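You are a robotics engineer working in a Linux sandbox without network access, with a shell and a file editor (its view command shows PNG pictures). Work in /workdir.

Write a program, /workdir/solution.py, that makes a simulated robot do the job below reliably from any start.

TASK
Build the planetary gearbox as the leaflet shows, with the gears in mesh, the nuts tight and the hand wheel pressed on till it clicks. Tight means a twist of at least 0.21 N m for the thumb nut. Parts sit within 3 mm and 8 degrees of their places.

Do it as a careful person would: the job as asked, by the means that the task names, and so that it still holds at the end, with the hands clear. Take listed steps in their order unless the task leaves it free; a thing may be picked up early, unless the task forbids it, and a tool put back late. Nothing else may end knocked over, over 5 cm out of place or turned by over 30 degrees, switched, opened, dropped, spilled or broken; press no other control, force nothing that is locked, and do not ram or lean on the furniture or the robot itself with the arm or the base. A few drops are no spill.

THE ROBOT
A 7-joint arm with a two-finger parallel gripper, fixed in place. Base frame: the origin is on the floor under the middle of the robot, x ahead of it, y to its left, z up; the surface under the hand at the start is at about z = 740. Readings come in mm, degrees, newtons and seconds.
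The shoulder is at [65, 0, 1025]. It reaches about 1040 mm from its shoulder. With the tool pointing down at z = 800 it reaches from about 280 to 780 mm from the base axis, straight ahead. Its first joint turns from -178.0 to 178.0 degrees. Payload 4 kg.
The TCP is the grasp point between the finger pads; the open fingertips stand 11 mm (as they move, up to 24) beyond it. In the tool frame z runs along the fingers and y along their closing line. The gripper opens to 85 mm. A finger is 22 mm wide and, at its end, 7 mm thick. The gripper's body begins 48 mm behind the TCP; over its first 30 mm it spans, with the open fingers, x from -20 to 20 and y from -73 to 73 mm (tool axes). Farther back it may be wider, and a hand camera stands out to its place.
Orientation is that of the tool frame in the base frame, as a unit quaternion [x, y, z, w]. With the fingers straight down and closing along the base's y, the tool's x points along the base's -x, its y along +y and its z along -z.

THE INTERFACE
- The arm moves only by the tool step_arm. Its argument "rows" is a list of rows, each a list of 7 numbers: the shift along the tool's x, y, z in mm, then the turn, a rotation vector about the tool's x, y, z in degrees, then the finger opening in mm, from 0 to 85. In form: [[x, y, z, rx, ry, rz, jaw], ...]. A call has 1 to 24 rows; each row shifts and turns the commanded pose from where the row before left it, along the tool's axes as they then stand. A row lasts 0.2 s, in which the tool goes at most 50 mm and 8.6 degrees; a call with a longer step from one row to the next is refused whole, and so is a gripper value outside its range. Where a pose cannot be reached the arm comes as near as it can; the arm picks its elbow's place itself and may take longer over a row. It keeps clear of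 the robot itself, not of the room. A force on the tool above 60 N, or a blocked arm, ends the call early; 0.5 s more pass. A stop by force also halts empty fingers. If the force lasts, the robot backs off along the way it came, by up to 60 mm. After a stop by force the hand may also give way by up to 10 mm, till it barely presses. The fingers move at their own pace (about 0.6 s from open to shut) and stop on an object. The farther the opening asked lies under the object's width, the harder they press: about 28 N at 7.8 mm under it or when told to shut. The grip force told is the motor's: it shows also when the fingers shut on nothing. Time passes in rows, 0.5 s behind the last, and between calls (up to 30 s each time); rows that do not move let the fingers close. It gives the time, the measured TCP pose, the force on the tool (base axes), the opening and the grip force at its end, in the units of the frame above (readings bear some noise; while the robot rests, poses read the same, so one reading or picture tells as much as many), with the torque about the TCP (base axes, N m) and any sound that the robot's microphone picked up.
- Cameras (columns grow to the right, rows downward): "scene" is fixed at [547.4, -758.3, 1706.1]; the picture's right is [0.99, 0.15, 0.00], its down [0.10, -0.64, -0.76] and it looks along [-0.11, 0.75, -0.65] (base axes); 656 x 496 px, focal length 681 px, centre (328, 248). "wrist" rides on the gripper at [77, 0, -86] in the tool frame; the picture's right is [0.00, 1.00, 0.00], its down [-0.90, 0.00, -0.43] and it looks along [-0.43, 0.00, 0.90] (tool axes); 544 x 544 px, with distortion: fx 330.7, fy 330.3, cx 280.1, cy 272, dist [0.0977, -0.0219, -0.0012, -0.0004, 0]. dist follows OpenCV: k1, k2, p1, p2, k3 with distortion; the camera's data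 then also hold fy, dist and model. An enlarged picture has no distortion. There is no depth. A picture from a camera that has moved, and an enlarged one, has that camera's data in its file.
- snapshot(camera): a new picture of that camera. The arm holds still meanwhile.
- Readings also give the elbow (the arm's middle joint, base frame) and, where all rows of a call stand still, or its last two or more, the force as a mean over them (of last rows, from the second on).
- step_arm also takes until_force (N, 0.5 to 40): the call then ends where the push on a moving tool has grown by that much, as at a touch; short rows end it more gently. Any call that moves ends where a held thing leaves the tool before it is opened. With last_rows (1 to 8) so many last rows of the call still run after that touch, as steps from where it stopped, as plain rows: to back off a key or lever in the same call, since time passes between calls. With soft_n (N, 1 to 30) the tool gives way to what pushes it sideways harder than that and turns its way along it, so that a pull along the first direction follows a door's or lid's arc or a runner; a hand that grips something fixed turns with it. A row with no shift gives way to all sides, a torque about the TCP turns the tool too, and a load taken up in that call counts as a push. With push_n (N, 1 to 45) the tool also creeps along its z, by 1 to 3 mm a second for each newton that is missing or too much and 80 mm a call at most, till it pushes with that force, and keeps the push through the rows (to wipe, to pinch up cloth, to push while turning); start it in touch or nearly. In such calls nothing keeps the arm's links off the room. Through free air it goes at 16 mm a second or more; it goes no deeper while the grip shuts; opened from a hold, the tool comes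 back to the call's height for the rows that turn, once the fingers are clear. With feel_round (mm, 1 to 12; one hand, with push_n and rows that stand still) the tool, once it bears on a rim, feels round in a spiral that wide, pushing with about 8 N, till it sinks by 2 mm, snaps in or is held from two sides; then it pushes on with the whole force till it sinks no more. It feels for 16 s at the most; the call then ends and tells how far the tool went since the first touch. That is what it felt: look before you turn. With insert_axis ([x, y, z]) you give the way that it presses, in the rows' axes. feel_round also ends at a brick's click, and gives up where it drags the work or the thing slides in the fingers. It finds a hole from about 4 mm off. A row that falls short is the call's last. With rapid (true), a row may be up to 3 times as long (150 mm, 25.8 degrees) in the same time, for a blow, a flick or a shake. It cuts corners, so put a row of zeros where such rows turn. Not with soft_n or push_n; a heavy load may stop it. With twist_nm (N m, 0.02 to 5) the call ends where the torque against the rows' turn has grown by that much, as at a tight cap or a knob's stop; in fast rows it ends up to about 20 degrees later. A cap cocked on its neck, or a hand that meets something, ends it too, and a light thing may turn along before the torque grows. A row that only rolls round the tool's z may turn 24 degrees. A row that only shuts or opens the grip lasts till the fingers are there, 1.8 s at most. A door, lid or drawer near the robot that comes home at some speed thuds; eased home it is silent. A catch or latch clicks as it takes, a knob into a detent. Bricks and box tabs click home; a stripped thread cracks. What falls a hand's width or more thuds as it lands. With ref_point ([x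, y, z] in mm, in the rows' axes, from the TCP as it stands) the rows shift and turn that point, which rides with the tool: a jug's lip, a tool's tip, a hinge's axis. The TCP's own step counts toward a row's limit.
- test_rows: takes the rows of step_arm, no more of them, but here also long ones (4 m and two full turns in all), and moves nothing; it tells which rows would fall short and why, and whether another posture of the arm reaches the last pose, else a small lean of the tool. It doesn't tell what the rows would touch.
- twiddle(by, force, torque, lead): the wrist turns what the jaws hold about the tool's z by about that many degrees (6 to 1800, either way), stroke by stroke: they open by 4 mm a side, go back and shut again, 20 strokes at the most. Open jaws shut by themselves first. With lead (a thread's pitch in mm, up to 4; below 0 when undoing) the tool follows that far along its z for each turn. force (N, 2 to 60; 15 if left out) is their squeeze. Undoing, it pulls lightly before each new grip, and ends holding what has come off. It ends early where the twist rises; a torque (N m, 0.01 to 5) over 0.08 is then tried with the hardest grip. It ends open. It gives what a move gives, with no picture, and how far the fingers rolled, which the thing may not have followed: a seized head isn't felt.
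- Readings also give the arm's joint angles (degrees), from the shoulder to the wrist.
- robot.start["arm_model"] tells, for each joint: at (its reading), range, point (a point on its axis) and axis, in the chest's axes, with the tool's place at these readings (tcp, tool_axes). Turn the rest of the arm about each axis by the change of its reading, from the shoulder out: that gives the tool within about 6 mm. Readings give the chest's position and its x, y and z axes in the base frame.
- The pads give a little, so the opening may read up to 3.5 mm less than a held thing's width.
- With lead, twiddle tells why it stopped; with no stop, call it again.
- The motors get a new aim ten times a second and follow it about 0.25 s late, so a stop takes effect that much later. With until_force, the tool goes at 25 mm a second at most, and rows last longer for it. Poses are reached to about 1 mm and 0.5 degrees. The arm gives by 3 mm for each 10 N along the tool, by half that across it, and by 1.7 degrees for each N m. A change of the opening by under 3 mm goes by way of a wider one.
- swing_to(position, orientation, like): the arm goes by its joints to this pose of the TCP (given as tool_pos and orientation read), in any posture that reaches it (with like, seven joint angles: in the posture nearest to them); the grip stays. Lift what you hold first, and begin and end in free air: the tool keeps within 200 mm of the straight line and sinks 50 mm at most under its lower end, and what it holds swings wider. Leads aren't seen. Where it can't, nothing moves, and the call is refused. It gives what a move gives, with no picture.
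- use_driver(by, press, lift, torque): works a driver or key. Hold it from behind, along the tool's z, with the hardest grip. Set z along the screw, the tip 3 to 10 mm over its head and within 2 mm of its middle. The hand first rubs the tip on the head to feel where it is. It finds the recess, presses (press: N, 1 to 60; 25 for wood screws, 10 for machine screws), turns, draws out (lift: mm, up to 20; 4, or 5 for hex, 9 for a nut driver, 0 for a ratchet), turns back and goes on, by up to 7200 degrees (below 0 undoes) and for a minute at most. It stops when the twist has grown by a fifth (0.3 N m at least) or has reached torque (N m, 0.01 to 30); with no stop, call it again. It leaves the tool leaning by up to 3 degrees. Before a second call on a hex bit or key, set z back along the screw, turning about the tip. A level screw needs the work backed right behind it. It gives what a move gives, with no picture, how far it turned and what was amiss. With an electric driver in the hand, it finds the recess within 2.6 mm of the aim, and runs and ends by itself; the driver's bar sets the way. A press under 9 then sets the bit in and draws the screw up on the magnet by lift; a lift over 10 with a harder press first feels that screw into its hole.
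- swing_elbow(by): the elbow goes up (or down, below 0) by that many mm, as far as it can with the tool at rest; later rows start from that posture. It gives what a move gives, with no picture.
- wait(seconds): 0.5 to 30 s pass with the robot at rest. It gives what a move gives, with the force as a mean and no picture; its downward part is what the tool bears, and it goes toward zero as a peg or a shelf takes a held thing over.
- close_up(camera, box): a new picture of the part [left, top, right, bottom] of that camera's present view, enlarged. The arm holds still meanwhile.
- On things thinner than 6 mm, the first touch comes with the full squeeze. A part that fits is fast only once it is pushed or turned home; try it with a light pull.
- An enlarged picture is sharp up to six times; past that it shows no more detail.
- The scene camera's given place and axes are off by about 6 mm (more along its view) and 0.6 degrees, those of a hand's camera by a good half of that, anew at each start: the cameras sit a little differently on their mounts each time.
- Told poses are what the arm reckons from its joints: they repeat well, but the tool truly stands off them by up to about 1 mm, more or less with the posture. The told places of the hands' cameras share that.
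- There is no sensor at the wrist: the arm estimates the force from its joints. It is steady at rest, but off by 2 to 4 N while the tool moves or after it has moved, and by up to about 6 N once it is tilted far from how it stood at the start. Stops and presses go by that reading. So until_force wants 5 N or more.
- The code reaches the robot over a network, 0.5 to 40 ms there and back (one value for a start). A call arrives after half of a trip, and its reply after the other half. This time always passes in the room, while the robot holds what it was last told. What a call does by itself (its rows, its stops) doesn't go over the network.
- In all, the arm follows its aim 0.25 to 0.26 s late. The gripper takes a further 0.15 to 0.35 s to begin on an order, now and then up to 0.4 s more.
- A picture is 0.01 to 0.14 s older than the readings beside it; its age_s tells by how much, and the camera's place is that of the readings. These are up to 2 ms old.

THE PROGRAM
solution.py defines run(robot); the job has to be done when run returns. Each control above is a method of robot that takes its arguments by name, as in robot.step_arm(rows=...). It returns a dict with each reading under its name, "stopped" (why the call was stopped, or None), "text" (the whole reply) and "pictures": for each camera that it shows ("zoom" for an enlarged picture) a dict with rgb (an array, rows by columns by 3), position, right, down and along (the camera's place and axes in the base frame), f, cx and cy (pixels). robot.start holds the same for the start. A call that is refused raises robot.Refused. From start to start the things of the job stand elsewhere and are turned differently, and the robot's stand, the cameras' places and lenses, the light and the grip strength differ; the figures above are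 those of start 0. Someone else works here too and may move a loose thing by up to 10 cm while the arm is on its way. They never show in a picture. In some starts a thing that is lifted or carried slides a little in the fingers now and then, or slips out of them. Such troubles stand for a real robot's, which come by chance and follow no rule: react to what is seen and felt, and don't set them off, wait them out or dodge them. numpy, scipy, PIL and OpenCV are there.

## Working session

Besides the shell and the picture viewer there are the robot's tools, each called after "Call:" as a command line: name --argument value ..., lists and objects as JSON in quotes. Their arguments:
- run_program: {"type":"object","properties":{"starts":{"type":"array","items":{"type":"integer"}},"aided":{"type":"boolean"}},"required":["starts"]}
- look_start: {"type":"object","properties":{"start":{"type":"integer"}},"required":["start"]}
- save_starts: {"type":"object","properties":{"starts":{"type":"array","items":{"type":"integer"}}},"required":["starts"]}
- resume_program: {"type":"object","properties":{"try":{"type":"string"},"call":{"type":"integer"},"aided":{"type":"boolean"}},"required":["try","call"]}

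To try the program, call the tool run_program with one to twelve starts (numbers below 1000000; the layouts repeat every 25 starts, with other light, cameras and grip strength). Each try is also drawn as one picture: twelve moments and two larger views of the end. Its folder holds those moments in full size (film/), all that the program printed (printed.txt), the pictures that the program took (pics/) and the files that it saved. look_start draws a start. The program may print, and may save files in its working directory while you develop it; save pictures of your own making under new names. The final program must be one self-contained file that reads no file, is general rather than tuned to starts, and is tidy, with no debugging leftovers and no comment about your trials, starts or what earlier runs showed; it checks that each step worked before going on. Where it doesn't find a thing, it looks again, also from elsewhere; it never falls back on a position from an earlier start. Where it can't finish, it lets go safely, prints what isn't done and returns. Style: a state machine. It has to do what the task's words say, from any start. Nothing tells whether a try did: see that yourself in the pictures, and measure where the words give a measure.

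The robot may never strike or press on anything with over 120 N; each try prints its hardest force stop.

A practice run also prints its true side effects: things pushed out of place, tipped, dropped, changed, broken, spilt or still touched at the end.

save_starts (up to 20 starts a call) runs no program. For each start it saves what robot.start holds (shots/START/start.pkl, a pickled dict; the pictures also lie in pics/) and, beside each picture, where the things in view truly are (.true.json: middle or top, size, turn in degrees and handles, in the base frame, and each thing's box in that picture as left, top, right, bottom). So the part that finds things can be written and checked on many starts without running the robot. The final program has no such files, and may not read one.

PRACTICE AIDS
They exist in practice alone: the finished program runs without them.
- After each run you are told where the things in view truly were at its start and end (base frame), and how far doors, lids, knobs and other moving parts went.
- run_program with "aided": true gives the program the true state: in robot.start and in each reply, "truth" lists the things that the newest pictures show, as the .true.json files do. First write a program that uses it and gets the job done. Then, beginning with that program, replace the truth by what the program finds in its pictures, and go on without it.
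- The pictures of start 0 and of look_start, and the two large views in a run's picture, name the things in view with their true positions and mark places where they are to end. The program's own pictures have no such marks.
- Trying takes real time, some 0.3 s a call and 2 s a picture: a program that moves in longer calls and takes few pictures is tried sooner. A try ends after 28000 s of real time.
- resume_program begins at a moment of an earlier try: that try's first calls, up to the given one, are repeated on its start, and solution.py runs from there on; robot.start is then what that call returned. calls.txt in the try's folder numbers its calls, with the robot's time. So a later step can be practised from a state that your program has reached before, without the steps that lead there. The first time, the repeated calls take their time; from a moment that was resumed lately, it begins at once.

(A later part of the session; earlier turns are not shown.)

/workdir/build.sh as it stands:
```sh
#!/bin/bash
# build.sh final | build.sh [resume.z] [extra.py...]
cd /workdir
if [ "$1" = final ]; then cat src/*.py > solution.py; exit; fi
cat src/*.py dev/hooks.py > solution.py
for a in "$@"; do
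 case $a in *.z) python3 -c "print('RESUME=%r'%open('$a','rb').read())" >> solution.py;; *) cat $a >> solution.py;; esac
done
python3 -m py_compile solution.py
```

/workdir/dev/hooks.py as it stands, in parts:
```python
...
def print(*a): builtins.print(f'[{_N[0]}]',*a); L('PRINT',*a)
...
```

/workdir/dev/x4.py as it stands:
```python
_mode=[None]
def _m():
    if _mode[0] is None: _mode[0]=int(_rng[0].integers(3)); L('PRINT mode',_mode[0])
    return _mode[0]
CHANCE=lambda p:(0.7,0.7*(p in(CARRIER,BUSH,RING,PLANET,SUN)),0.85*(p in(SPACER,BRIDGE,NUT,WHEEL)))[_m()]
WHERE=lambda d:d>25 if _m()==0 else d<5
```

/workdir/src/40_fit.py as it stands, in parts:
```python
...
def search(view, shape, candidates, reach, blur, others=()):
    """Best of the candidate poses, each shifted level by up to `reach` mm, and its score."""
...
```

Call:
run_program --starts '[50,76,77,78,54,55,56,57,58,59,60,61]' --aided true

```text
start 50: the program ran to its end; ended at 893 s after 524 calls; force stops 0; side effects: gb spacer on the floor; picture: runs/015_start50/film.png
truly, at the start (base frame, mm): planet carrier middle [272.0, 249.0, 759.0], turned 28.0 degrees; ring gear middle [218.0, 629.0, 748.0], turned 100.0 degrees; sun gear middle [-80.0, 690.0, 773.0], turned 26.0 degrees; bearing bridge middle [625.0, 336.0, 744.0], turned 137.0 degrees; planet gear middle [102.0, 446.0, 755.0], turned -49.0 degrees; planet bush middle [531.0, -20.0, 755.0], turned -143.0 degrees; spacer middle [389.0, 268.0, 750.0], turned 162.0 degrees; planet gear middle [163.0, 399.0, 755.0], turned 108.0 degrees; planet bush middle [593.0, 170.0, 755.0], turned 98.0 degrees; spacer middle [230.0, 344.0, 750.0], turned 84.0 degrees; planet gear middle [110.0, 783.0, 755.0], turned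 -163.0 degrees; planet bush middle [653.0, -55.0, 755.0], turned -126.0 degrees; spacer middle [511.0, 399.0, 750.0], turned 176.0 degrees; thumb nut middle [368.0, 167.0, 747.0], turned -41.0 degrees; thumb nut middle [714.0, 125.0, 747.0], turned 35.0 degrees; thumb nut middle [417.0, 221.0, 747.0], turned -63.0 degrees
truly, at the end (base frame, mm): planet carrier middle [337.0, 420.0, 771.0], turned 76.0 degrees; ring gear middle [356.0, 415.0, 770.0], turned 75.0 degrees; sun gear middle [347.0, 418.0, 795.0], turned 4.0 degrees; bearing bridge middle [625.0, 336.0, 744.0], turned 137.0 degrees; planet gear middle [311.0, 426.0, 776.0], turned -137.0 degrees; spacer middle [294.0, 365.0, 788.0], turned -127.0 degrees; planet gear middle [356.0, 383.0, 776.0], turned 103.0 degrees; planet gear middle [372.0, 444.0, 776.0], turned 163.0 degrees; planet bush middle [356.0, 383.0, 776.0], turned -33.0 degrees; spacer middle [418.0, 399.0, 788.0], turned 128.0 degrees; thumb nut middle [368.0, 167.0, 747.0], turned -41.0 degrees; thumb nut middle [714.0, 125.0, 747.0], turned 35.0 degrees; thumb nut middle [417.0, 221.0, 747.0], turned -63.0 degrees; hand wheel middle [564.0, 104.0, 749.0], turned -24.0 degrees
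[302] spacer: test drop
[354] spacer: not in sight
[430] spacer: not in sight
[463] spacer: not in sight
[493] spacer: not in sight
[523] spacer: not in sight
[524] not done: spacer, bearing bridge, thumb nut, thumb nut, thumb nut, hand wheel

start 76: the program ran to its end; ended at 2055 s after 953 calls; force stops 0; side effects: none; picture: runs/015_start76/film.png
truly, at the start (base frame, mm): planet carrier middle [285.0, 330.0, 759.0], turned -94.0 degrees; ring gear middle [339.0, 604.0, 748.0], turned 148.0 degrees; sun gear middle [142.0, 567.0, 773.0], turned 74.0 degrees; bearing bridge middle [667.0, 251.0, 744.0], turned 39.0 degrees; planet gear middle [212.0, 470.0, 755.0], turned 154.0 degrees; planet bush middle [762.0, 160.0, 755.0], turned 18.0 degrees; spacer middle [293.0, 216.0, 750.0], turned -178.0 degrees; planet gear middle [29.0, 559.0, 755.0], turned 135.0 degrees; planet bush middle [623.0, 2.0, 755.0], turned -87.0 degrees; spacer middle [221.0, 397.0, 750.0], turned 107.0 degrees; planet gear middle [205.0, 756.0, 755.0], turned 64.0 degrees; planet bush middle [640.0, -104.0, 755.0], turned 144.0 degrees; spacer middle [573.0, -86.0, 750.0], turned -151.0 degrees; thumb nut middle [823.0, 63.0, 747.0], turned 30.0 degrees; thumb nut middle [560.0, 12.0, 747.0], turned 3.0 degrees; thumb nut middle [412.0, 117.0, 747.0], turned 55.0 degrees
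truly, at the end (base frame, mm): planet carrier middle [459.0, 318.0, 771.0], turned -44.0 degrees; ring gear middle [462.0, 309.0, 769.0], turned 75.0 degrees; sun gear middle [453.0, 311.0, 795.0], turned -25.0 degrees; bearing bridge middle [471.0, 307.0, 802.0], turned 75.0 degrees; planet gear middle [418.0, 320.0, 776.0], turned 73.0 degrees; spacer middle [400.0, 259.0, 787.0], turned -135.0 degrees; planet gear middle [463.0, 277.0, 776.0], turned 133.0 degrees; planet bush middle [463.0, 277.0, 776.0], turned -161.0 degrees; spacer middle [434.0, 383.0, 787.0], turned 53.0 degrees; planet gear middle [478.0, 338.0, 776.0], turned 12.0 degrees; thumb nut middle [524.0, 292.0, 813.0], turned 153.0 degrees; thumb nut middle [558.0, 169.0, 754.0], turned -55.0 degrees; thumb nut middle [400.0, 259.0, 813.0], turned -58.0 degrees; hand wheel middle [704.0, 14.0, 749.0], turned 38.0 degrees; leaflet middle [741.0, 487.0, 873.0], turned -41.0 degrees
[61] planet carrier: test drop
[68] planet carrier: not seen standing there
[110] planet bush: test drop
[219] planet bush: test drop
[280] ring gear: not under the hand
[326] planet gear: test drop
[411] planet gear: test drop
[452] sun gear: test drop
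[494] spacer: test drop
[501] spacer: not seen standing there
[562] spacer: test drop
[649] thumb nut: test drop
[657] thumb nut: not seen standing there
[778] thumb nut: not fast
[819] thumb nut: test drop
[827] thumb nut: not seen standing there
[866] thumb nut: not in sight
[900] thumb nut: not seen standing there
[909] thumb nut: not in sight
[943] thumb nut: not seen standing there
[952] thumb nut: not in sight
[953] not done: thumb nut, hand wheel

start 77: the program ran to its end; ended at 1755 s after 748 calls; force stops 0; side effects: none; picture: runs/015_start77/film.png
truly, at the start (base frame, mm): planet carrier middle [280.0, 667.0, 759.0], turned -8.0 degrees; ring gear middle [86.0, 610.0, 748.0], turned -46.0 degrees; sun gear middle [248.0, 844.0, 773.0], turned 7.0 degrees; bearing bridge middle [496.0, 307.0, 744.0], turned 58.0 degrees; planet gear middle [-27.0, 713.0, 755.0], turned 169.0 degrees; planet bush middle [305.0, 238.0, 755.0], turned 139.0 degrees; spacer middle [396.0, 592.0, 750.0], turned -103.0 degrees; planet gear middle [-105.0, 652.0, 755.0], turned -50.0 degrees; planet bush middle [615.0, 23.0, 755.0], turned 78.0 degrees; spacer middle [338.0, 310.0, 750.0], turned -32.0 degrees; planet gear middle [130.0, 395.0, 755.0], turned -171.0 degrees; planet bush middle [262.0, 323.0, 755.0], turned 103.0 degrees; spacer middle [418.0, 203.0, 750.0], turned 125.0 degrees; thumb nut middle [537.0, 30.0, 747.0], turned -15.0 degrees; thumb nut middle [464.0, 27.0, 747.0], turned 2.0 degrees; thumb nut middle [404.0, 114.0, 747.0], turned -121.0 degrees
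truly, at the end (base frame, mm): planet carrier middle [302.0, 455.0, 771.0], turned 75.0 degrees; ring gear middle [304.0, 445.0, 769.0], turned -45.0 degrees; sun gear middle [311.0, 453.0, 795.0], turned 0.0 degrees; bearing bridge middle [329.0, 448.0, 802.0], turned 75.0 degrees; planet gear middle [337.0, 478.0, 776.0], turned 136.0 degrees; planet bush middle [320.0, 419.0, 776.0], turned -56.0 degrees; spacer middle [292.0, 524.0, 787.0], turned -155.0 degrees; planet gear middle [277.0, 462.0, 776.0], turned -135.0 degrees; planet bush middle [336.0, 478.0, 776.0], turned 21.0 degrees; spacer middle [259.0, 400.0, 787.0], turned -115.0 degrees; planet gear middle [320.0, 418.0, 776.0], turned 16.0 degrees; planet bush middle [276.0, 462.0, 776.0], turned -31.0 degrees; thumb nut middle [382.0, 434.0, 813.0], turned 120.0 degrees; thumb nut middle [292.0, 524.0, 813.0], turned 76.0 degrees; thumb nut middle [259.0, 400.0, 813.0], turned -110.0 degrees; hand wheel middle [311.0, 452.0, 827.0], turned 106.0 degrees
[64] planet carrier: test drop
[80] planet carrier: not under the hand
[120] planet bush: test drop
[205] planet bush: test drop
[272] planet bush: test drop
[362] planet gear: test drop
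[622] thumb nut: no longer where it was
[634] thumb nut: not in sight
[748] the gearbox is built

start 78: the program ran to its end; ended at 1895 s after 804 calls; force stops 0; side effects: none; picture: runs/015_start78/film.png
truly, at the start (base frame, mm): planet carrier middle [142.0, 544.0, 759.0], turned -9.0 degrees; ring gear middle [329.0, 594.0, 748.0], turned 34.0 degrees; sun gear middle [92.0, 706.0, 773.0], turned 174.0 degrees; bearing bridge middle [758.0, 136.0, 744.0], turned -43.0 degrees; planet gear middle [18.0, 616.0, 755.0], turned -27.0 degrees; planet bush middle [541.0, 191.0, 755.0], turned 132.0 degrees; spacer middle [507.0, 50.0, 750.0], turned -138.0 degrees; planet gear middle [214.0, 667.0, 755.0], turned 151.0 degrees; planet bush middle [561.0, 27.0, 755.0], turned 143.0 degrees; spacer middle [304.0, 340.0, 750.0], turned 144.0 degrees; planet gear middle [313.0, 870.0, 755.0], turned -150.0 degrees; planet bush middle [244.0, 351.0, 755.0], turned 64.0 degrees; spacer middle [542.0, 127.0, 750.0], turned -19.0 degrees; thumb nut middle [646.0, 66.0, 747.0], turned 1.0 degrees; thumb nut middle [532.0, 348.0, 747.0], turned -51.0 degrees; thumb nut middle [642.0, 430.0, 747.0], turned 0.0 degrees
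truly, at the end (base frame, mm): planet carrier middle [409.0, 420.0, 771.0], turned 75.0 degrees; ring gear middle [427.0, 415.0, 769.0], turned 75.0 degrees; sun gear middle [417.0, 417.0, 795.0], turned 179.0 degrees; bearing bridge middle [404.0, 405.0, 802.0], turned -45.0 degrees; planet gear middle [427.0, 382.0, 776.0], turned -15.0 degrees; planet bush middle [443.0, 443.0, 776.0], turned 171.0 degrees; planet gear middle [382.0, 427.0, 776.0], turned 76.0 degrees; planet bush middle [427.0, 383.0, 776.0], turned 129.0 degrees; spacer middle [365.0, 365.0, 787.0], turned 128.0 degrees; planet gear middle [444.0, 443.0, 776.0], turned -164.0 degrees; planet bush middle [382.0, 427.0, 776.0], turned -139.0 degrees; spacer middle [489.0, 399.0, 787.0], turned 63.0 degrees; thumb nut middle [365.0, 365.0, 813.0], turned 17.0 degrees; thumb nut middle [489.0, 398.0, 813.0], turned 154.0 degrees; thumb nut middle [398.0, 489.0, 813.0], turned -128.0 degrees; hand wheel middle [417.0, 417.0, 827.0], turned 100.0 degrees
[68] planet carrier: test drop
[108] planet bush: test drop
[197] planet bush: test drop
[262] ring gear: test drop
[307] planet gear: test drop
[392] planet gear: test drop
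[477] spacer: test drop
[484] spacer: not seen standing there
[545] spacer: test drop
[633] thumb nut: test drop
[724] thumb nut: test drop
[770] hand wheel: test drop
[804] the gearbox is built

start 54: the program ran to its end; ended at 1575 s after 813 calls; force stops 0; side effects: none; picture: runs/015_start54/film.png
truly, at the start (base frame, mm): planet carrier middle [199.0, 413.0, 759.0], turned 145.0 degrees; ring gear middle [309.0, 545.0, 748.0], turned -78.0 degrees; sun gear middle [172.0, 725.0, 773.0], turned -125.0 degrees; bearing bridge middle [867.0, 68.0, 744.0], turned -25.0 degrees; planet gear middle [88.0, 446.0, 755.0], turned -72.0 degrees; planet bush middle [324.0, 158.0, 755.0], turned 9.0 degrees; spacer middle [232.0, 277.0, 750.0], turned -14.0 degrees; planet gear middle [118.0, 577.0, 755.0], turned 4.0 degrees; planet bush middle [569.0, 295.0, 755.0], turned -113.0 degrees; spacer middle [613.0, 194.0, 750.0], turned 145.0 degrees; planet gear middle [85.0, 661.0, 755.0], turned 141.0 degrees; planet bush middle [374.0, 125.0, 755.0], turned -161.0 degrees; spacer middle [302.0, 202.0, 750.0], turned -118.0 degrees; thumb nut middle [501.0, 78.0, 747.0], turned 69.0 degrees; thumb nut middle [462.0, 19.0, 747.0], turned -110.0 degrees; thumb nut middle [693.0, 256.0, 747.0], turned -106.0 degrees
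truly, at the end (base frame, mm): planet carrier middle [409.0, 349.0, 771.0], turned 75.0 degrees; ring gear middle [415.0, 356.0, 770.0], turned -165.0 degrees; sun gear middle [172.0, 725.0, 773.0], turned -125.0 degrees; bearing bridge middle [867.0, 68.0, 744.0], turned -25.0 degrees; planet gear middle [428.0, 311.0, 776.0], turned -16.0 degrees; planet bush middle [383.0, 356.0, 776.0], turned 140.0 degrees; spacer middle [232.0, 277.0, 750.0], turned -14.0 degrees; planet gear middle [268.0, 458.0, 761.0], turned 178.0 degrees; planet bush middle [570.0, 275.0, 747.0], turned -32.0 degrees; spacer middle [613.0, 194.0, 750.0], turned 145.0 degrees; planet gear middle [383.0, 356.0, 776.0], turned 44.0 degrees; planet bush middle [443.0, 372.0, 776.0], turned -165.0 degrees; spacer middle [302.0, 202.0, 750.0], turned -118.0 degrees; thumb nut middle [501.0, 78.0, 747.0], turned 69.0 degrees; thumb nut middle [462.0, 19.0, 747.0], turned -110.0 degrees; thumb nut middle [693.0, 256.0, 747.0], turned -106.0 degrees
[87] planet bush: test drop
[164] planet bush: not in sight
[234] planet bush: test drop
[324] planet bush: stuck above its seat
[334] planet bush: stuck above its seat
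[379] ring gear: test drop
[424] planet gear: test drop
[487] planet gear: not in sight
[555] planet gear: not seen standing there
[564] planet gear: not in sight
[640] planet gear: not in sight
[683] planet gear: not seen standing there
[702] planet gear: not in sight
[750] planet gear: not in sight
[793] planet gear: not seen standing there
[812] planet gear: not in sight
[813] not done: planet gear, sun gear, spacer, spacer, spacer, bearing bridge, thumb nut, thumb nut, thumb nut, hand wheel

start 55: the program ran to its end; ended at 2135 s after 942 calls; force stops 0; side effects: none; picture: runs/015_start55/film.png
truly, at the start (base frame, mm): planet carrier middle [139.0, 493.0, 759.0], turned 12.0 degrees; ring gear middle [263.0, 639.0, 748.0], turned -149.0 degrees; sun gear middle [-5.0, 574.0, 773.0], turned 14.0 degrees; bearing bridge middle [653.0, 348.0, 744.0], turned -4.0 degrees; planet gear middle [144.0, 867.0, 755.0], turned -13.0 degrees; planet bush middle [624.0, 64.0, 755.0], turned -95.0 degrees; spacer middle [207.0, 401.0, 750.0], turned -135.0 degrees; planet gear middle [58.0, 748.0, 755.0], turned 168.0 degrees; planet bush middle [487.0, 552.0, 755.0], turned -57.0 degrees; spacer middle [487.0, 318.0, 750.0], turned -78.0 degrees; planet gear middle [53.0, 654.0, 755.0], turned -49.0 degrees; planet bush middle [527.0, 92.0, 755.0], turned -56.0 degrees; spacer middle [511.0, 140.0, 750.0], turned 113.0 degrees; thumb nut middle [448.0, 124.0, 747.0], turned 36.0 degrees; thumb nut middle [690.0, 135.0, 747.0], turned -179.0 degrees; thumb nut middle [527.0, 514.0, 747.0], turned -32.0 degrees
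truly, at the end (base frame, mm): planet carrier middle [373.0, 455.0, 771.0], turned 75.0 degrees; ring gear middle [379.0, 462.0, 769.0], turned -165.0 degrees; sun gear middle [382.0, 453.0, 795.0], turned 0.0 degrees; bearing bridge middle [368.0, 440.0, 802.0], turned -45.0 degrees; planet gear middle [407.0, 479.0, 776.0], turned -45.0 degrees; planet bush middle [391.0, 419.0, 776.0], turned -13.0 degrees; planet gear middle [346.0, 463.0, 776.0], turned 76.0 degrees; planet bush middle [407.0, 479.0, 776.0], turned -51.0 degrees; spacer middle [453.0, 434.0, 787.0], turned -74.0 degrees; planet gear middle [391.0, 419.0, 776.0], turned -45.0 degrees; planet bush middle [347.0, 463.0, 776.0], turned -79.0 degrees; spacer middle [329.0, 401.0, 787.0], turned 153.0 degrees; thumb nut middle [329.0, 400.0, 813.0], turned 41.0 degrees; thumb nut middle [453.0, 434.0, 813.0], turned -31.0 degrees; thumb nut middle [362.0, 524.0, 813.0], turned 140.0 degrees; hand wheel middle [382.0, 453.0, 826.0], turned -95.0 degrees
[64] planet carrier: test drop
[128] planet bush: test drop
[194] ring gear: test drop
[201] ring gear: not seen standing there
[286] planet gear: test drop
[370] sun gear: test drop
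[411] spacer: test drop
[450] spacer: test drop
[458] spacer: not seen standing there
[520] spacer: test drop
[560] bearing bridge: test drop
[612] bearing bridge: not in sight
[681] thumb nut: test drop
[689] thumb nut: not seen standing there
[807] thumb nut: test drop
[815] thumb nut: not seen standing there
[942] the gearbox is built

start 56: the program ran to its end; ended at 1866 s after 913 calls; force stops 0; side effects: none; picture: runs/015_start56/film.png
truly, at the start (base frame, mm): planet carrier middle [99.0, 575.0, 759.0], turned 33.0 degrees; ring gear middle [268.0, 657.0, 748.0], turned -54.0 degrees; sun gear middle [15.0, 759.0, 773.0], turned 53.0 degrees; bearing bridge middle [575.0, 291.0, 744.0], turned -69.0 degrees; planet gear middle [210.0, 372.0, 755.0], turned -49.0 degrees; planet bush middle [458.0, 139.0, 755.0], turned 94.0 degrees; spacer middle [720.0, 195.0, 750.0], turned 102.0 degrees; planet gear middle [177.0, 481.0, 755.0], turned -3.0 degrees; planet bush middle [492.0, 552.0, 755.0], turned 129.0 degrees; spacer middle [297.0, 262.0, 750.0], turned 168.0 degrees; planet gear middle [-42.0, 620.0, 755.0], turned 85.0 degrees; planet bush middle [291.0, 350.0, 755.0], turned -128.0 degrees; spacer middle [333.0, 302.0, 750.0], turned -107.0 degrees; thumb nut middle [432.0, 192.0, 747.0], turned 122.0 degrees; thumb nut middle [632.0, 107.0, 747.0], turned 153.0 degrees; thumb nut middle [558.0, 129.0, 747.0], turned -8.0 degrees
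truly, at the end (base frame, mm): planet carrier middle [373.0, 455.0, 771.0], turned 75.0 degrees; ring gear middle [375.0, 445.0, 769.0], turned -45.0 degrees; sun gear middle [15.0, 759.0, 773.0], turned 53.0 degrees; bearing bridge middle [575.0, 291.0, 744.0], turned -69.0 degrees; planet gear middle [358.0, 425.0, 765.0], turned -175.0 degrees; planet bush middle [391.0, 417.0, 776.0], turned 110.0 degrees; spacer middle [720.0, 195.0, 750.0], turned 102.0 degrees; planet gear middle [347.0, 463.0, 776.0], turned -72.0 degrees; planet bush middle [407.0, 478.0, 776.0], turned 170.0 degrees; spacer middle [297.0, 262.0, 750.0], turned 168.0 degrees; planet gear middle [407.0, 478.0, 776.0], turned 45.0 degrees; planet bush middle [347.0, 462.0, 776.0], turned 130.0 degrees; spacer middle [333.0, 302.0, 750.0], turned -107.0 degrees; thumb nut middle [432.0, 192.0, 747.0], turned 122.0 degrees; thumb nut middle [632.0, 107.0, 747.0], turned 153.0 degrees; thumb nut middle [558.0, 129.0, 747.0], turned -8.0 degrees
[64] planet carrier: test drop
[71] planet carrier: not seen standing there
[112] planet bush: test drop
[177] planet bush: test drop
[239] planet bush: not in sight
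[284] planet bush: not seen standing there
[346] planet bush: test drop
[444] planet gear: slipped from the fingers
[485] planet gear: test drop
[548] planet gear: not in sight
[600] planet gear: test drop
[692] planet gear: not in sight
[747] planet gear: no room for the fingers
[799] planet gear: not in sight
[857] planet gear: not in sight
[912] planet gear: not in sight
[913] not done: planet gear, sun gear, spacer, spacer, spacer, bearing bridge, thumb nut, thumb nut, thumb nut, hand wheel

start 57: the program ran to its end; ended at 1559 s after 781 calls; force stops 0; side effects: none; picture: runs/015_start57/film.png
truly, at the start (base frame, mm): planet carrier middle [285.0, 221.0, 759.0], turned 46.0 degrees; ring gear middle [121.0, 431.0, 748.0], turned -162.0 degrees; sun gear middle [249.0, 600.0, 773.0], turned 73.0 degrees; bearing bridge middle [668.0, 223.0, 744.0], turned 151.0 degrees; planet gear middle [232.0, 336.0, 755.0], turned 93.0 degrees; planet bush middle [452.0, 116.0, 755.0], turned 97.0 degrees; spacer middle [570.0, 298.0, 750.0], turned 93.0 degrees; planet gear middle [63.0, 672.0, 755.0], turned -51.0 degrees; planet bush middle [555.0, 26.0, 755.0], turned 121.0 degrees; spacer middle [626.0, -29.0, 750.0], turned -160.0 degrees; planet gear middle [242.0, 813.0, 755.0], turned -111.0 degrees; planet bush middle [426.0, 78.0, 755.0], turned 109.0 degrees; spacer middle [467.0, 33.0, 750.0], turned 124.0 degrees; thumb nut middle [757.0, 3.0, 747.0], turned -93.0 degrees; thumb nut middle [733.0, 78.0, 747.0], turned -60.0 degrees; thumb nut middle [571.0, 113.0, 747.0], turned -150.0 degrees
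truly, at the end (base frame, mm): planet carrier middle [424.0, 353.0, 771.0], turned -44.0 degrees; ring gear middle [414.0, 355.0, 770.0], turned -165.0 degrees; sun gear middle [249.0, 600.0, 773.0], turned 73.0 degrees; bearing bridge middle [668.0, 223.0, 744.0], turned 151.0 degrees; planet gear middle [391.0, 323.0, 770.0], turned 69.0 degrees; planet bush middle [428.0, 313.0, 776.0], turned 155.0 degrees; spacer middle [570.0, 298.0, 750.0], turned 93.0 degrees; planet gear middle [382.0, 356.0, 776.0], turned -163.0 degrees; planet bush middle [442.0, 373.0, 776.0], turned -52.0 degrees; spacer middle [626.0, -29.0, 750.0], turned -160.0 degrees; planet gear middle [442.0, 373.0, 776.0], turned -167.0 degrees; planet bush middle [382.0, 356.0, 776.0], turned -53.0 degrees; spacer middle [467.0, 33.0, 750.0], turned 124.0 degrees; thumb nut middle [757.0, 3.0, 747.0], turned -93.0 degrees; thumb nut middle [733.0, 78.0, 747.0], turned -60.0 degrees; thumb nut middle [571.0, 113.0, 747.0], turned -150.0 degrees
[61] planet carrier: test drop
[68] planet carrier: not seen standing there
[109] planet bush: test drop
[136] planet bush: test drop
[196] planet bush: slipped from the fingers
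[197] planet bush: stopped in row 1: the held thing left the tool; the commanded pose is now the measured one
[213] planet bush: test drop
[265] planet bush: not seen standing there
[304] planet bush: slipped from the fingers
[380] ring gear: test drop
[425] planet gear: test drop
[488] planet gear: not in sight
[584] planet gear: test drop
[631] planet gear: not in sight
[673] planet gear: not in sight
[725] planet gear: not in sight
[780] planet gear: not in sight
[781] not done: planet gear, sun gear, spacer, spacer, spacer, bearing bridge, thumb nut, thumb nut, thumb nut, hand wheel

start 58: the program ran to its end; ended at 1664 s after 783 calls; force stops 0; side effects: gb nut on the floor; picture: runs/015_start58/film.png
truly, at the start (base frame, mm): planet carrier middle [118.0, 443.0, 759.0], turned 83.0 degrees; ring gear middle [244.0, 651.0, 748.0], turned -135.0 degrees; sun gear middle [310.0, 527.0, 773.0], turned -9.0 degrees; bearing bridge middle [836.0, 256.0, 744.0], turned -70.0 degrees; planet gear middle [400.0, 258.0, 755.0], turned -22.0 degrees; planet bush middle [547.0, 344.0, 755.0], turned 130.0 degrees; spacer middle [421.0, 165.0, 750.0], turned -139.0 degrees; planet gear middle [127.0, 720.0, 755.0], turned 58.0 degrees; planet bush middle [689.0, 282.0, 755.0], turned 148.0 degrees; spacer middle [298.0, 309.0, 750.0], turned 33.0 degrees; planet gear middle [-7.0, 658.0, 755.0], turned 35.0 degrees; planet bush middle [530.0, 43.0, 755.0], turned -116.0 degrees; spacer middle [722.0, 182.0, 750.0], turned -177.0 degrees; thumb nut middle [768.0, 46.0, 747.0], turned 89.0 degrees; thumb nut middle [591.0, 22.0, 747.0], turned -47.0 degrees; thumb nut middle [502.0, 140.0, 747.0], turned -27.0 degrees
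truly, at the end (base frame, mm): planet carrier middle [409.0, 420.0, 771.0], turned 76.0 degrees; ring gear middle [415.0, 426.0, 769.0], turned -165.0 degrees; sun gear middle [417.0, 418.0, 795.0], turned 3.0 degrees; bearing bridge middle [404.0, 405.0, 802.0], turned -45.0 degrees; planet gear middle [428.0, 383.0, 776.0], turned 13.0 degrees; planet bush middle [428.0, 383.0, 776.0], turned -153.0 degrees; planet gear middle [443.0, 444.0, 776.0], turned 13.0 degrees; spacer middle [365.0, 365.0, 787.0], turned 45.0 degrees; planet gear middle [383.0, 426.0, 776.0], turned -46.0 degrees; spacer middle [489.0, 398.0, 787.0], turned -24.0 degrees; thumb nut middle [489.0, 398.0, 813.0], turned -135.0 degrees; thumb nut middle [365.0, 365.0, 813.0], turned -77.0 degrees; hand wheel middle [581.0, 114.0, 749.0], turned 72.0 degrees
[160] ring gear: not under the hand
[317] spacer: test drop
[382] spacer: test drop
[436] bearing bridge: not in sight
[525] thumb nut: test drop
[577] thumb nut: not in sight
[683] thumb nut: not in sight
[716] thumb nut: not in sight
[749] thumb nut: not in sight
[782] thumb nut: not in sight
[783] not done: thumb nut, hand wheel

start 59: the program ran to its end; ended at 1589 s after 643 calls; force stops 0; side effects: none; picture: runs/015_start59/film.png
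truly, at the start (base frame, mm): planet carrier middle [152.0, 492.0, 759.0], turned 51.0 degrees; ring gear middle [281.0, 600.0, 748.0], turned -23.0 degrees; sun gear middle [222.0, 778.0, 773.0], turned -90.0 degrees; bearing bridge middle [570.0, 264.0, 744.0], turned -125.0 degrees; planet gear middle [49.0, 508.0, 755.0], turned 34.0 degrees; planet bush middle [503.0, 101.0, 755.0], turned 79.0 degrees; spacer middle [591.0, 70.0, 750.0], turned 101.0 degrees; planet gear middle [136.0, 699.0, 755.0], turned -11.0 degrees; planet bush middle [521.0, 525.0, 755.0], turned 47.0 degrees; spacer middle [235.0, 348.0, 750.0], turned -138.0 degrees; planet gear middle [49.0, 610.0, 755.0], turned 79.0 degrees; planet bush middle [368.0, 246.0, 755.0], turned -145.0 degrees; spacer middle [644.0, 99.0, 750.0], turned 23.0 degrees; thumb nut middle [469.0, 192.0, 747.0], turned 87.0 degrees; thumb nut middle [709.0, 135.0, 747.0], turned 118.0 degrees; thumb nut middle [806.0, 188.0, 747.0], turned -140.0 degrees
truly, at the end (base frame, mm): planet carrier middle [408.0, 420.0, 771.0], turned 75.0 degrees; ring gear middle [410.0, 411.0, 769.0], turned -45.0 degrees; sun gear middle [417.0, 418.0, 795.0], turned -28.0 degrees; bearing bridge middle [412.0, 436.0, 802.0], turned -165.0 degrees; planet gear middle [427.0, 384.0, 776.0], turned 14.0 degrees; planet bush middle [427.0, 384.0, 776.0], turned -168.0 degrees; spacer middle [365.0, 365.0, 787.0], turned 143.0 degrees; planet gear middle [442.0, 444.0, 776.0], turned -46.0 degrees; planet bush middle [442.0, 444.0, 776.0], turned 54.0 degrees; planet gear middle [383.0, 427.0, 776.0], turned -76.0 degrees; planet bush middle [382.0, 427.0, 776.0], turned 178.0 degrees; spacer middle [489.0, 398.0, 787.0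], turned 100.0 degrees; thumb nut middle [365.0, 365.0, 813.0], turned 87.0 degrees; thumb nut middle [489.0, 398.0, 813.0], turned -112.0 degrees; thumb nut middle [398.0, 489.0, 813.0], turned 112.0 degrees; hand wheel middle [417.0, 418.0, 827.0], turned 49.0 degrees
[141] planet bush: test drop
[206] ring gear: test drop
[245] planet gear: not under the hand
[262] planet gear: test drop
[356] sun gear: slipped from the fingers
[357] sun gear: stopped in row 1: the held thing left the tool; the commanded pose is now the measured one
[360] sun gear: not in sight
[643] the gearbox is built

start 60: the program ran to its end; ended at 1749 s after 762 calls; force stops 0; side effects: none; picture: runs/015_start60/film.png
truly, at the start (base frame, mm): planet carrier middle [315.0, 419.0, 759.0], turned -30.0 degrees; ring gear middle [446.0, 601.0, 748.0], turned -81.0 degrees; sun gear middle [193.0, 639.0, 773.0], turned -177.0 degrees; bearing bridge middle [730.0, 222.0, 744.0], turned 50.0 degrees; planet gear middle [228.0, 359.0, 755.0], turned 5.0 degrees; planet bush middle [389.0, 213.0, 755.0], turned 109.0 degrees; spacer middle [659.0, 70.0, 750.0], turned 111.0 degrees; planet gear middle [252.0, 503.0, 755.0], turned 110.0 degrees; planet bush middle [888.0, 323.0, 755.0], turned -9.0 degrees; spacer middle [578.0, 67.0, 750.0], turned -132.0 degrees; planet gear middle [416.0, 788.0, 755.0], turned 114.0 degrees; planet bush middle [565.0, 180.0, 755.0], turned -42.0 degrees; spacer middle [797.0, 108.0, 750.0], turned -53.0 degrees; thumb nut middle [636.0, 121.0, 747.0], turned -137.0 degrees; thumb nut middle [766.0, 50.0, 747.0], turned -45.0 degrees; thumb nut middle [511.0, 146.0, 747.0], turned -42.0 degrees
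truly, at the end (base frame, mm): planet carrier middle [529.0, 389.0, 771.0], turned -43.0 degrees; ring gear middle [520.0, 391.0, 769.0], turned -165.0 degrees; sun gear middle [523.0, 382.0, 795.0], turned 129.0 degrees; bearing bridge middle [518.0, 400.0, 802.0], turned -165.0 degrees; planet gear middle [534.0, 348.0, 776.0], turned 11.0 degrees; planet bush middle [488.0, 390.0, 776.0], turned 77.0 degrees; spacer middle [504.0, 454.0, 787.0], turned 149.0 degrees; planet gear middle [488.0, 390.0, 776.0], turned 41.0 degrees; spacer middle [471.0, 330.0, 787.0], turned -174.0 degrees; planet gear middle [547.0, 409.0, 776.0], turned 70.0 degrees; planet bush middle [534.0, 348.0, 776.0], turned 19.0 degrees; thumb nut middle [504.0, 454.0, 813.0], turned 112.0 degrees; thumb nut middle [595.0, 363.0, 813.0], turned 89.0 degrees; thumb nut middle [471.0, 330.0, 813.0], turned -166.0 degrees; hand wheel middle [523.0, 382.0, 827.0], turned -111.0 degrees
[111] planet bush: test drop
[220] planet gear: test drop
[353] spacer: test drop
[436] spacer: test drop
[474] bearing bridge: slipped from the fingers
[475] bearing bridge: stopped in row 1: the held thing left the tool; the commanded pose is now the measured one
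[478] bearing bridge: not in sight
[520] bearing bridge: slipped from the fingers
[559] thumb nut: test drop
[567] thumb nut: not seen standing there
[729] hand wheel: test drop
[762] the gearbox is built

start 61: the program ran to its end; ended at 1551 s after 606 calls; force stops 0; side effects: none; picture: runs/015_start61/film.png
truly, at the start (base frame, mm): planet carrier middle [187.0, 496.0, 759.0], turned 67.0 degrees; ring gear middle [320.0, 584.0, 748.0], turned 53.0 degrees; sun gear middle [206.0, 692.0, 773.0], turned -62.0 degrees; bearing bridge middle [621.0, 183.0, 744.0], turned -4.0 degrees; planet gear middle [177.0, 338.0, 755.0], turned 101.0 degrees; planet bush middle [660.0, 327.0, 755.0], turned 162.0 degrees; spacer middle [419.0, 129.0, 750.0], turned -107.0 degrees; planet gear middle [63.0, 585.0, 755.0], turned 170.0 degrees; planet bush middle [479.0, 134.0, 755.0], turned -118.0 degrees; spacer middle [559.0, 10.0, 750.0], turned -97.0 degrees; planet gear middle [122.0, 624.0, 755.0], turned -137.0 degrees; planet bush middle [309.0, 278.0, 755.0], turned 178.0 degrees; spacer middle [276.0, 396.0, 750.0], turned -100.0 degrees; thumb nut middle [777.0, 10.0, 747.0], turned 0.0 degrees; thumb nut middle [847.0, 223.0, 747.0], turned -115.0 degrees; thumb nut middle [523.0, 46.0, 747.0], turned -152.0 degrees
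truly, at the end (base frame, mm): planet carrier middle [459.0, 388.0, 771.0], turned -46.0 degrees; ring gear middle [445.0, 375.0, 769.0], turned -45.0 degrees; sun gear middle [453.0, 382.0, 795.0], turned -123.0 degrees; bearing bridge middle [471.0, 377.0, 802.0], turned 75.0 degrees; planet gear middle [461.0, 348.0, 776.0], turned 106.0 degrees; planet bush middle [478.0, 407.0, 776.0], turned 171.0 degrees; spacer middle [400.0, 330.0, 787.0], turned -132.0 degrees; planet gear middle [418.0, 392.0, 776.0], turned 76.0 degrees; planet bush middle [461.0, 347.0, 776.0], turned -56.0 degrees; planet gear middle [478.0, 407.0, 776.0], turned 168.0 degrees; planet bush middle [418.0, 392.0, 776.0], turned 143.0 degrees; spacer middle [433.0, 454.0, 787.0], turned -91.0 degrees; thumb nut middle [524.0, 363.0, 813.0], turned 115.0 degrees; thumb nut middle [433.0, 453.0, 813.0], turned 130.0 degrees; thumb nut middle [400.0, 330.0, 813.0], turned -127.0 degrees; hand wheel middle [453.0, 382.0, 827.0], turned 177.0 degrees
[281] spacer: test drop
[344] spacer: test drop
[388] spacer: test drop
[450] thumb nut: test drop
[457] thumb nut: not seen standing there
[606] the gearbox is built
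```

```bash
cd /workdir
cat > dev/fl.py <<'E'
import re,sys,glob,numpy as np
def fallen(pref):
  for run in sorted(glob.glob(f'/workdir/runs/{pref}*')):
    part=''
    for l in open(run+'/dev.log'):
        m=re.search(r"STATE \w+ \(\d+, '(.*)'\)",l)
        if m: part=m[1]
        m=re.search(r'FALLEN (\[.*?\]) (\[.*?\]) q=([\d.]+) \[(.*?)\] (\d+) (\d+)s (.*)',l)
        if m:
            mid=np.array(list(map(float,m[4].split()))); spot=np.array(eval(m[2])); tr=eval(m[7])
            t=min(tr,key=lambda t:np.linalg.norm(t[0]-mid),default=None)
            yield dict(run=run,part=part,ns=eval(m[1]),spot=spot,q=float(m[3]),mid=mid,tilt=int(m[5]),secs=int(m[6]),truth=tr,near=t)
if __name__=='__main__':
  for f in fallen(sys.argv[1]):
    t=f['near']; d=np.linalg.norm(t[0]-f['mid']) if t else 999
    if d<12 or f['q']>0.45: print(f['run'][-2:],f['ns'][2],f['part'].split()[-1] if 'gear' not in f['part'] else f['part'].split()[0],f['q'],f['tilt'],f"z{f['mid'][2]:.0f}",'| d',round(d,1),t and t[1])
E
python3 dev/fl.py 015
```

```text
54 99 bush 0.51 90 z757 | d 1.3 90
54 109 bush 0.57 90 z757 | d 1.2 90
54 134 bush 0.48 90 z747 | d 0.8 90
54 246 bush 0.58 90 z747 | d 0.9 90
54 297 bush 0.41 16 z777 | d 2.7 0
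54 307 bush 0.57 9 z775 | d 1.8 0
54 391 ring 0.89 7 z757 | d 10.1 7
54 437 planet 0.43 90 z761 | d 1.3 90
54 564 planet 0.42 90 z760 | d 1.4 90
54 640 planet 0.4 90 z760 | d 1.4 90
54 692 planet 0.41 90 z760 | d 1.3 90
54 702 planet 0.38 90 z760 | d 1.4 90
54 750 planet 0.4 90 z760 | d 1.4 90
54 802 planet 0.38 90 z760 | d 1.3 90
54 812 planet 0.4 90 z761 | d 1.5 90
55 210 ring 0.93 4 z755 | d 9.3 4
55 467 spacer 0.71 90 z749 | d 0.5 90
55 698 nut 0.78 179 z748 | d 1.3 180
55 725 nut 0.77 90 z755 | d 1.0 90
55 824 nut 0.72 180 z748 | d 0.7 180
55 850 nut 0.72 90 z754 | d 0.5 90
56 80 carrier 0.8 14 z768 | d 8.9 15
56 125 bush 0.64 63 z763 | d 0.7 117
56 189 bush 0.54 90 z747 | d 0.5 90
56 229 bush 0.25 38 z777 | d 8.8 180
56 239 bush 0.22 38 z777 | d 8.0 180
56 293 bush 0.6 90 z747 | d 1.0 90
56 359 bush 0.49 90 z758 | d 0.7 90
56 369 bush 0.58 90 z757 | d 0.4 90
56 498 planet 0.5 180 z766 | d 0.8 180
56 508 planet 0.45 180 z766 | d 1.1 180
56 518 planet 0.44 180 z766 | d 0.8 180
56 538 planet 0.45 179 z766 | d 0.9 180
56 612 planet 0.55 0 z765 | d 0.9 0
56 622 planet 0.44 180 z766 | d 1.0 180
56 632 planet 0.64 0 z765 | d 0.7 0
56 672 planet 0.52 179 z766 | d 1.0 180
56 692 planet 0.49 180 z766 | d 1.0 180
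56 737 planet 0.46 179 z766 | d 0.9 180
56 747 planet 0.56 180 z766 | d 1.0 180
56 759 planet 0.48 180 z766 | d 1.0 180
56 769 planet 0.54 180 z766 | d 1.0 180
56 779 planet 0.41 179 z766 | d 1.3 180
56 847 planet 0.42 179 z766 | d 0.8 180
56 857 planet 0.52 180 z766 | d 1.1 180
56 902 planet 0.46 179 z766 | d 1.2 180
56 912 planet 0.5 180 z766 | d 1.0 180
57 77 carrier 0.82 10 z767 | d 8.1 10
57 122 bush 0.68 0 z776 | d 1.1 0
57 149 bush 0.49 90 z758 | d 0.9 90
57 159 bush 0.55 90 z757 | d 0.4 90
57 169 bush 0.58 90 z757 | d 0.4 90
57 226 bush 0.55 89 z757 | d 1.2 90
57 236 bush 0.55 90 z757 | d 1.3 90
57 246 bush 0.63 90 z758 | d 1.5 90
57 274 bush 0.64 90 z747 | d 1.2 90
57 317 bush 0.65 89 z747 | d 0.9 90
57 367 bush 0.71 0 z776 | d 1.4 180
57 392 ring 0.87 20 z777 | d 8.7 20
57 438 planet 0.34 104 z770 | d 1.1 105
57 448 planet 0.4 105 z770 | d 1.2 105
57 458 planet 0.34 102 z769 | d 1.4 105
57 478 planet 0.37 104 z770 | d 1.1 105
57 621 planet 0.33 101 z770 | d 0.5 102
57 631 planet 0.34 101 z770 | d 0.6 102
57 673 planet 0.37 102 z770 | d 0.7 102
57 715 planet 0.37 101 z770 | d 0.6 102
57 725 planet 0.35 102 z770 | d 0.7 102
57 770 planet 0.34 102 z770 | d 0.6 102
57 780 planet 0.36 101 z770 | d 0.8 102
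58 329 spacer 0.63 89 z750 | d 1.6 90
58 394 spacer 0.82 1 z760 | d 0.6 0
59 154 bush 0.61 89 z757 | d 0.5 90
59 218 ring 0.9 7 z758 | d 10.1 7
59 275 planet 0.68 0 z793 | d 0.7 0
60 576 nut 0.73 180 z748 | d 1.8 180
60 602 nut 0.77 90 z755 | d 1.8 90
61 293 spacer 0.63 31 z825 | d 0.8 31
61 356 spacer 0.69 2 z761 | d 0.6 0
61 466 nut 0.73 1 z822 | d 1.4 0
76 77 carrier 0.82 12 z765 | d 8.7 12
76 123 bush 0.61 89 z748 | d 1.2 90
76 232 bush 0.64 90 z748 | d 1.1 90
76 293 ring 0.87 0 z749 | d 8.5 0
76 510 spacer 0.57 90 z749 | d 1.1 90
76 666 nut 0.66 179 z748 | d 0.9 180
76 691 nut 0.71 90 z755 | d 0.9 90
76 792 nut 0.78 1 z815 | d 1.3 0
77 76 carrier 0.82 15 z771 | d 8.6 15
77 132 bush 0.53 90 z758 | d 0.8 90
77 142 bush 0.53 90 z757 | d 0.7 90
77 152 bush 0.61 90 z758 | d 0.6 90
77 218 bush 0.63 64 z763 | d 0.7 116
77 285 bush 0.61 63 z764 | d 1.2 117
78 121 bush 0.68 90 z747 | d 1.1 90
78 210 bush 0.67 90 z747 | d 1.1 90
78 274 ring 0.9 5 z754 | d 10.4 5
78 493 spacer 0.58 89 z749 | d 1.2 90
```

```bash
cd /workdir && wc -l src/*.py && cat build.sh
```

```text
   89 src/10_geom.py
  148 src/20_shape.py
  212 src/25_parts.py
  110 src/30_view.py
   86 src/40_fit.py
  190 src/50_find.py
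  113 src/55_hunt.py
  192 src/60_arm.py
  262 src/70_bench.py
  426 src/80_job.py
 1828 total
#!/bin/bash
# build.sh final | build.sh [resume.z] [extra.py...]
cd /workdir
if [ "$1" = final ]; then cat src/*.py > solution.py; exit; fi
cat src/*.py dev/hooks.py > solution.py
for a in "$@"; do
 case $a in *.z) python3 -c "print('RESUME=%r'%open('$a','rb').read())" >> solution.py;; *) cat $a >> solution.py;; esac
done
python3 -m py_compile solution.py
```

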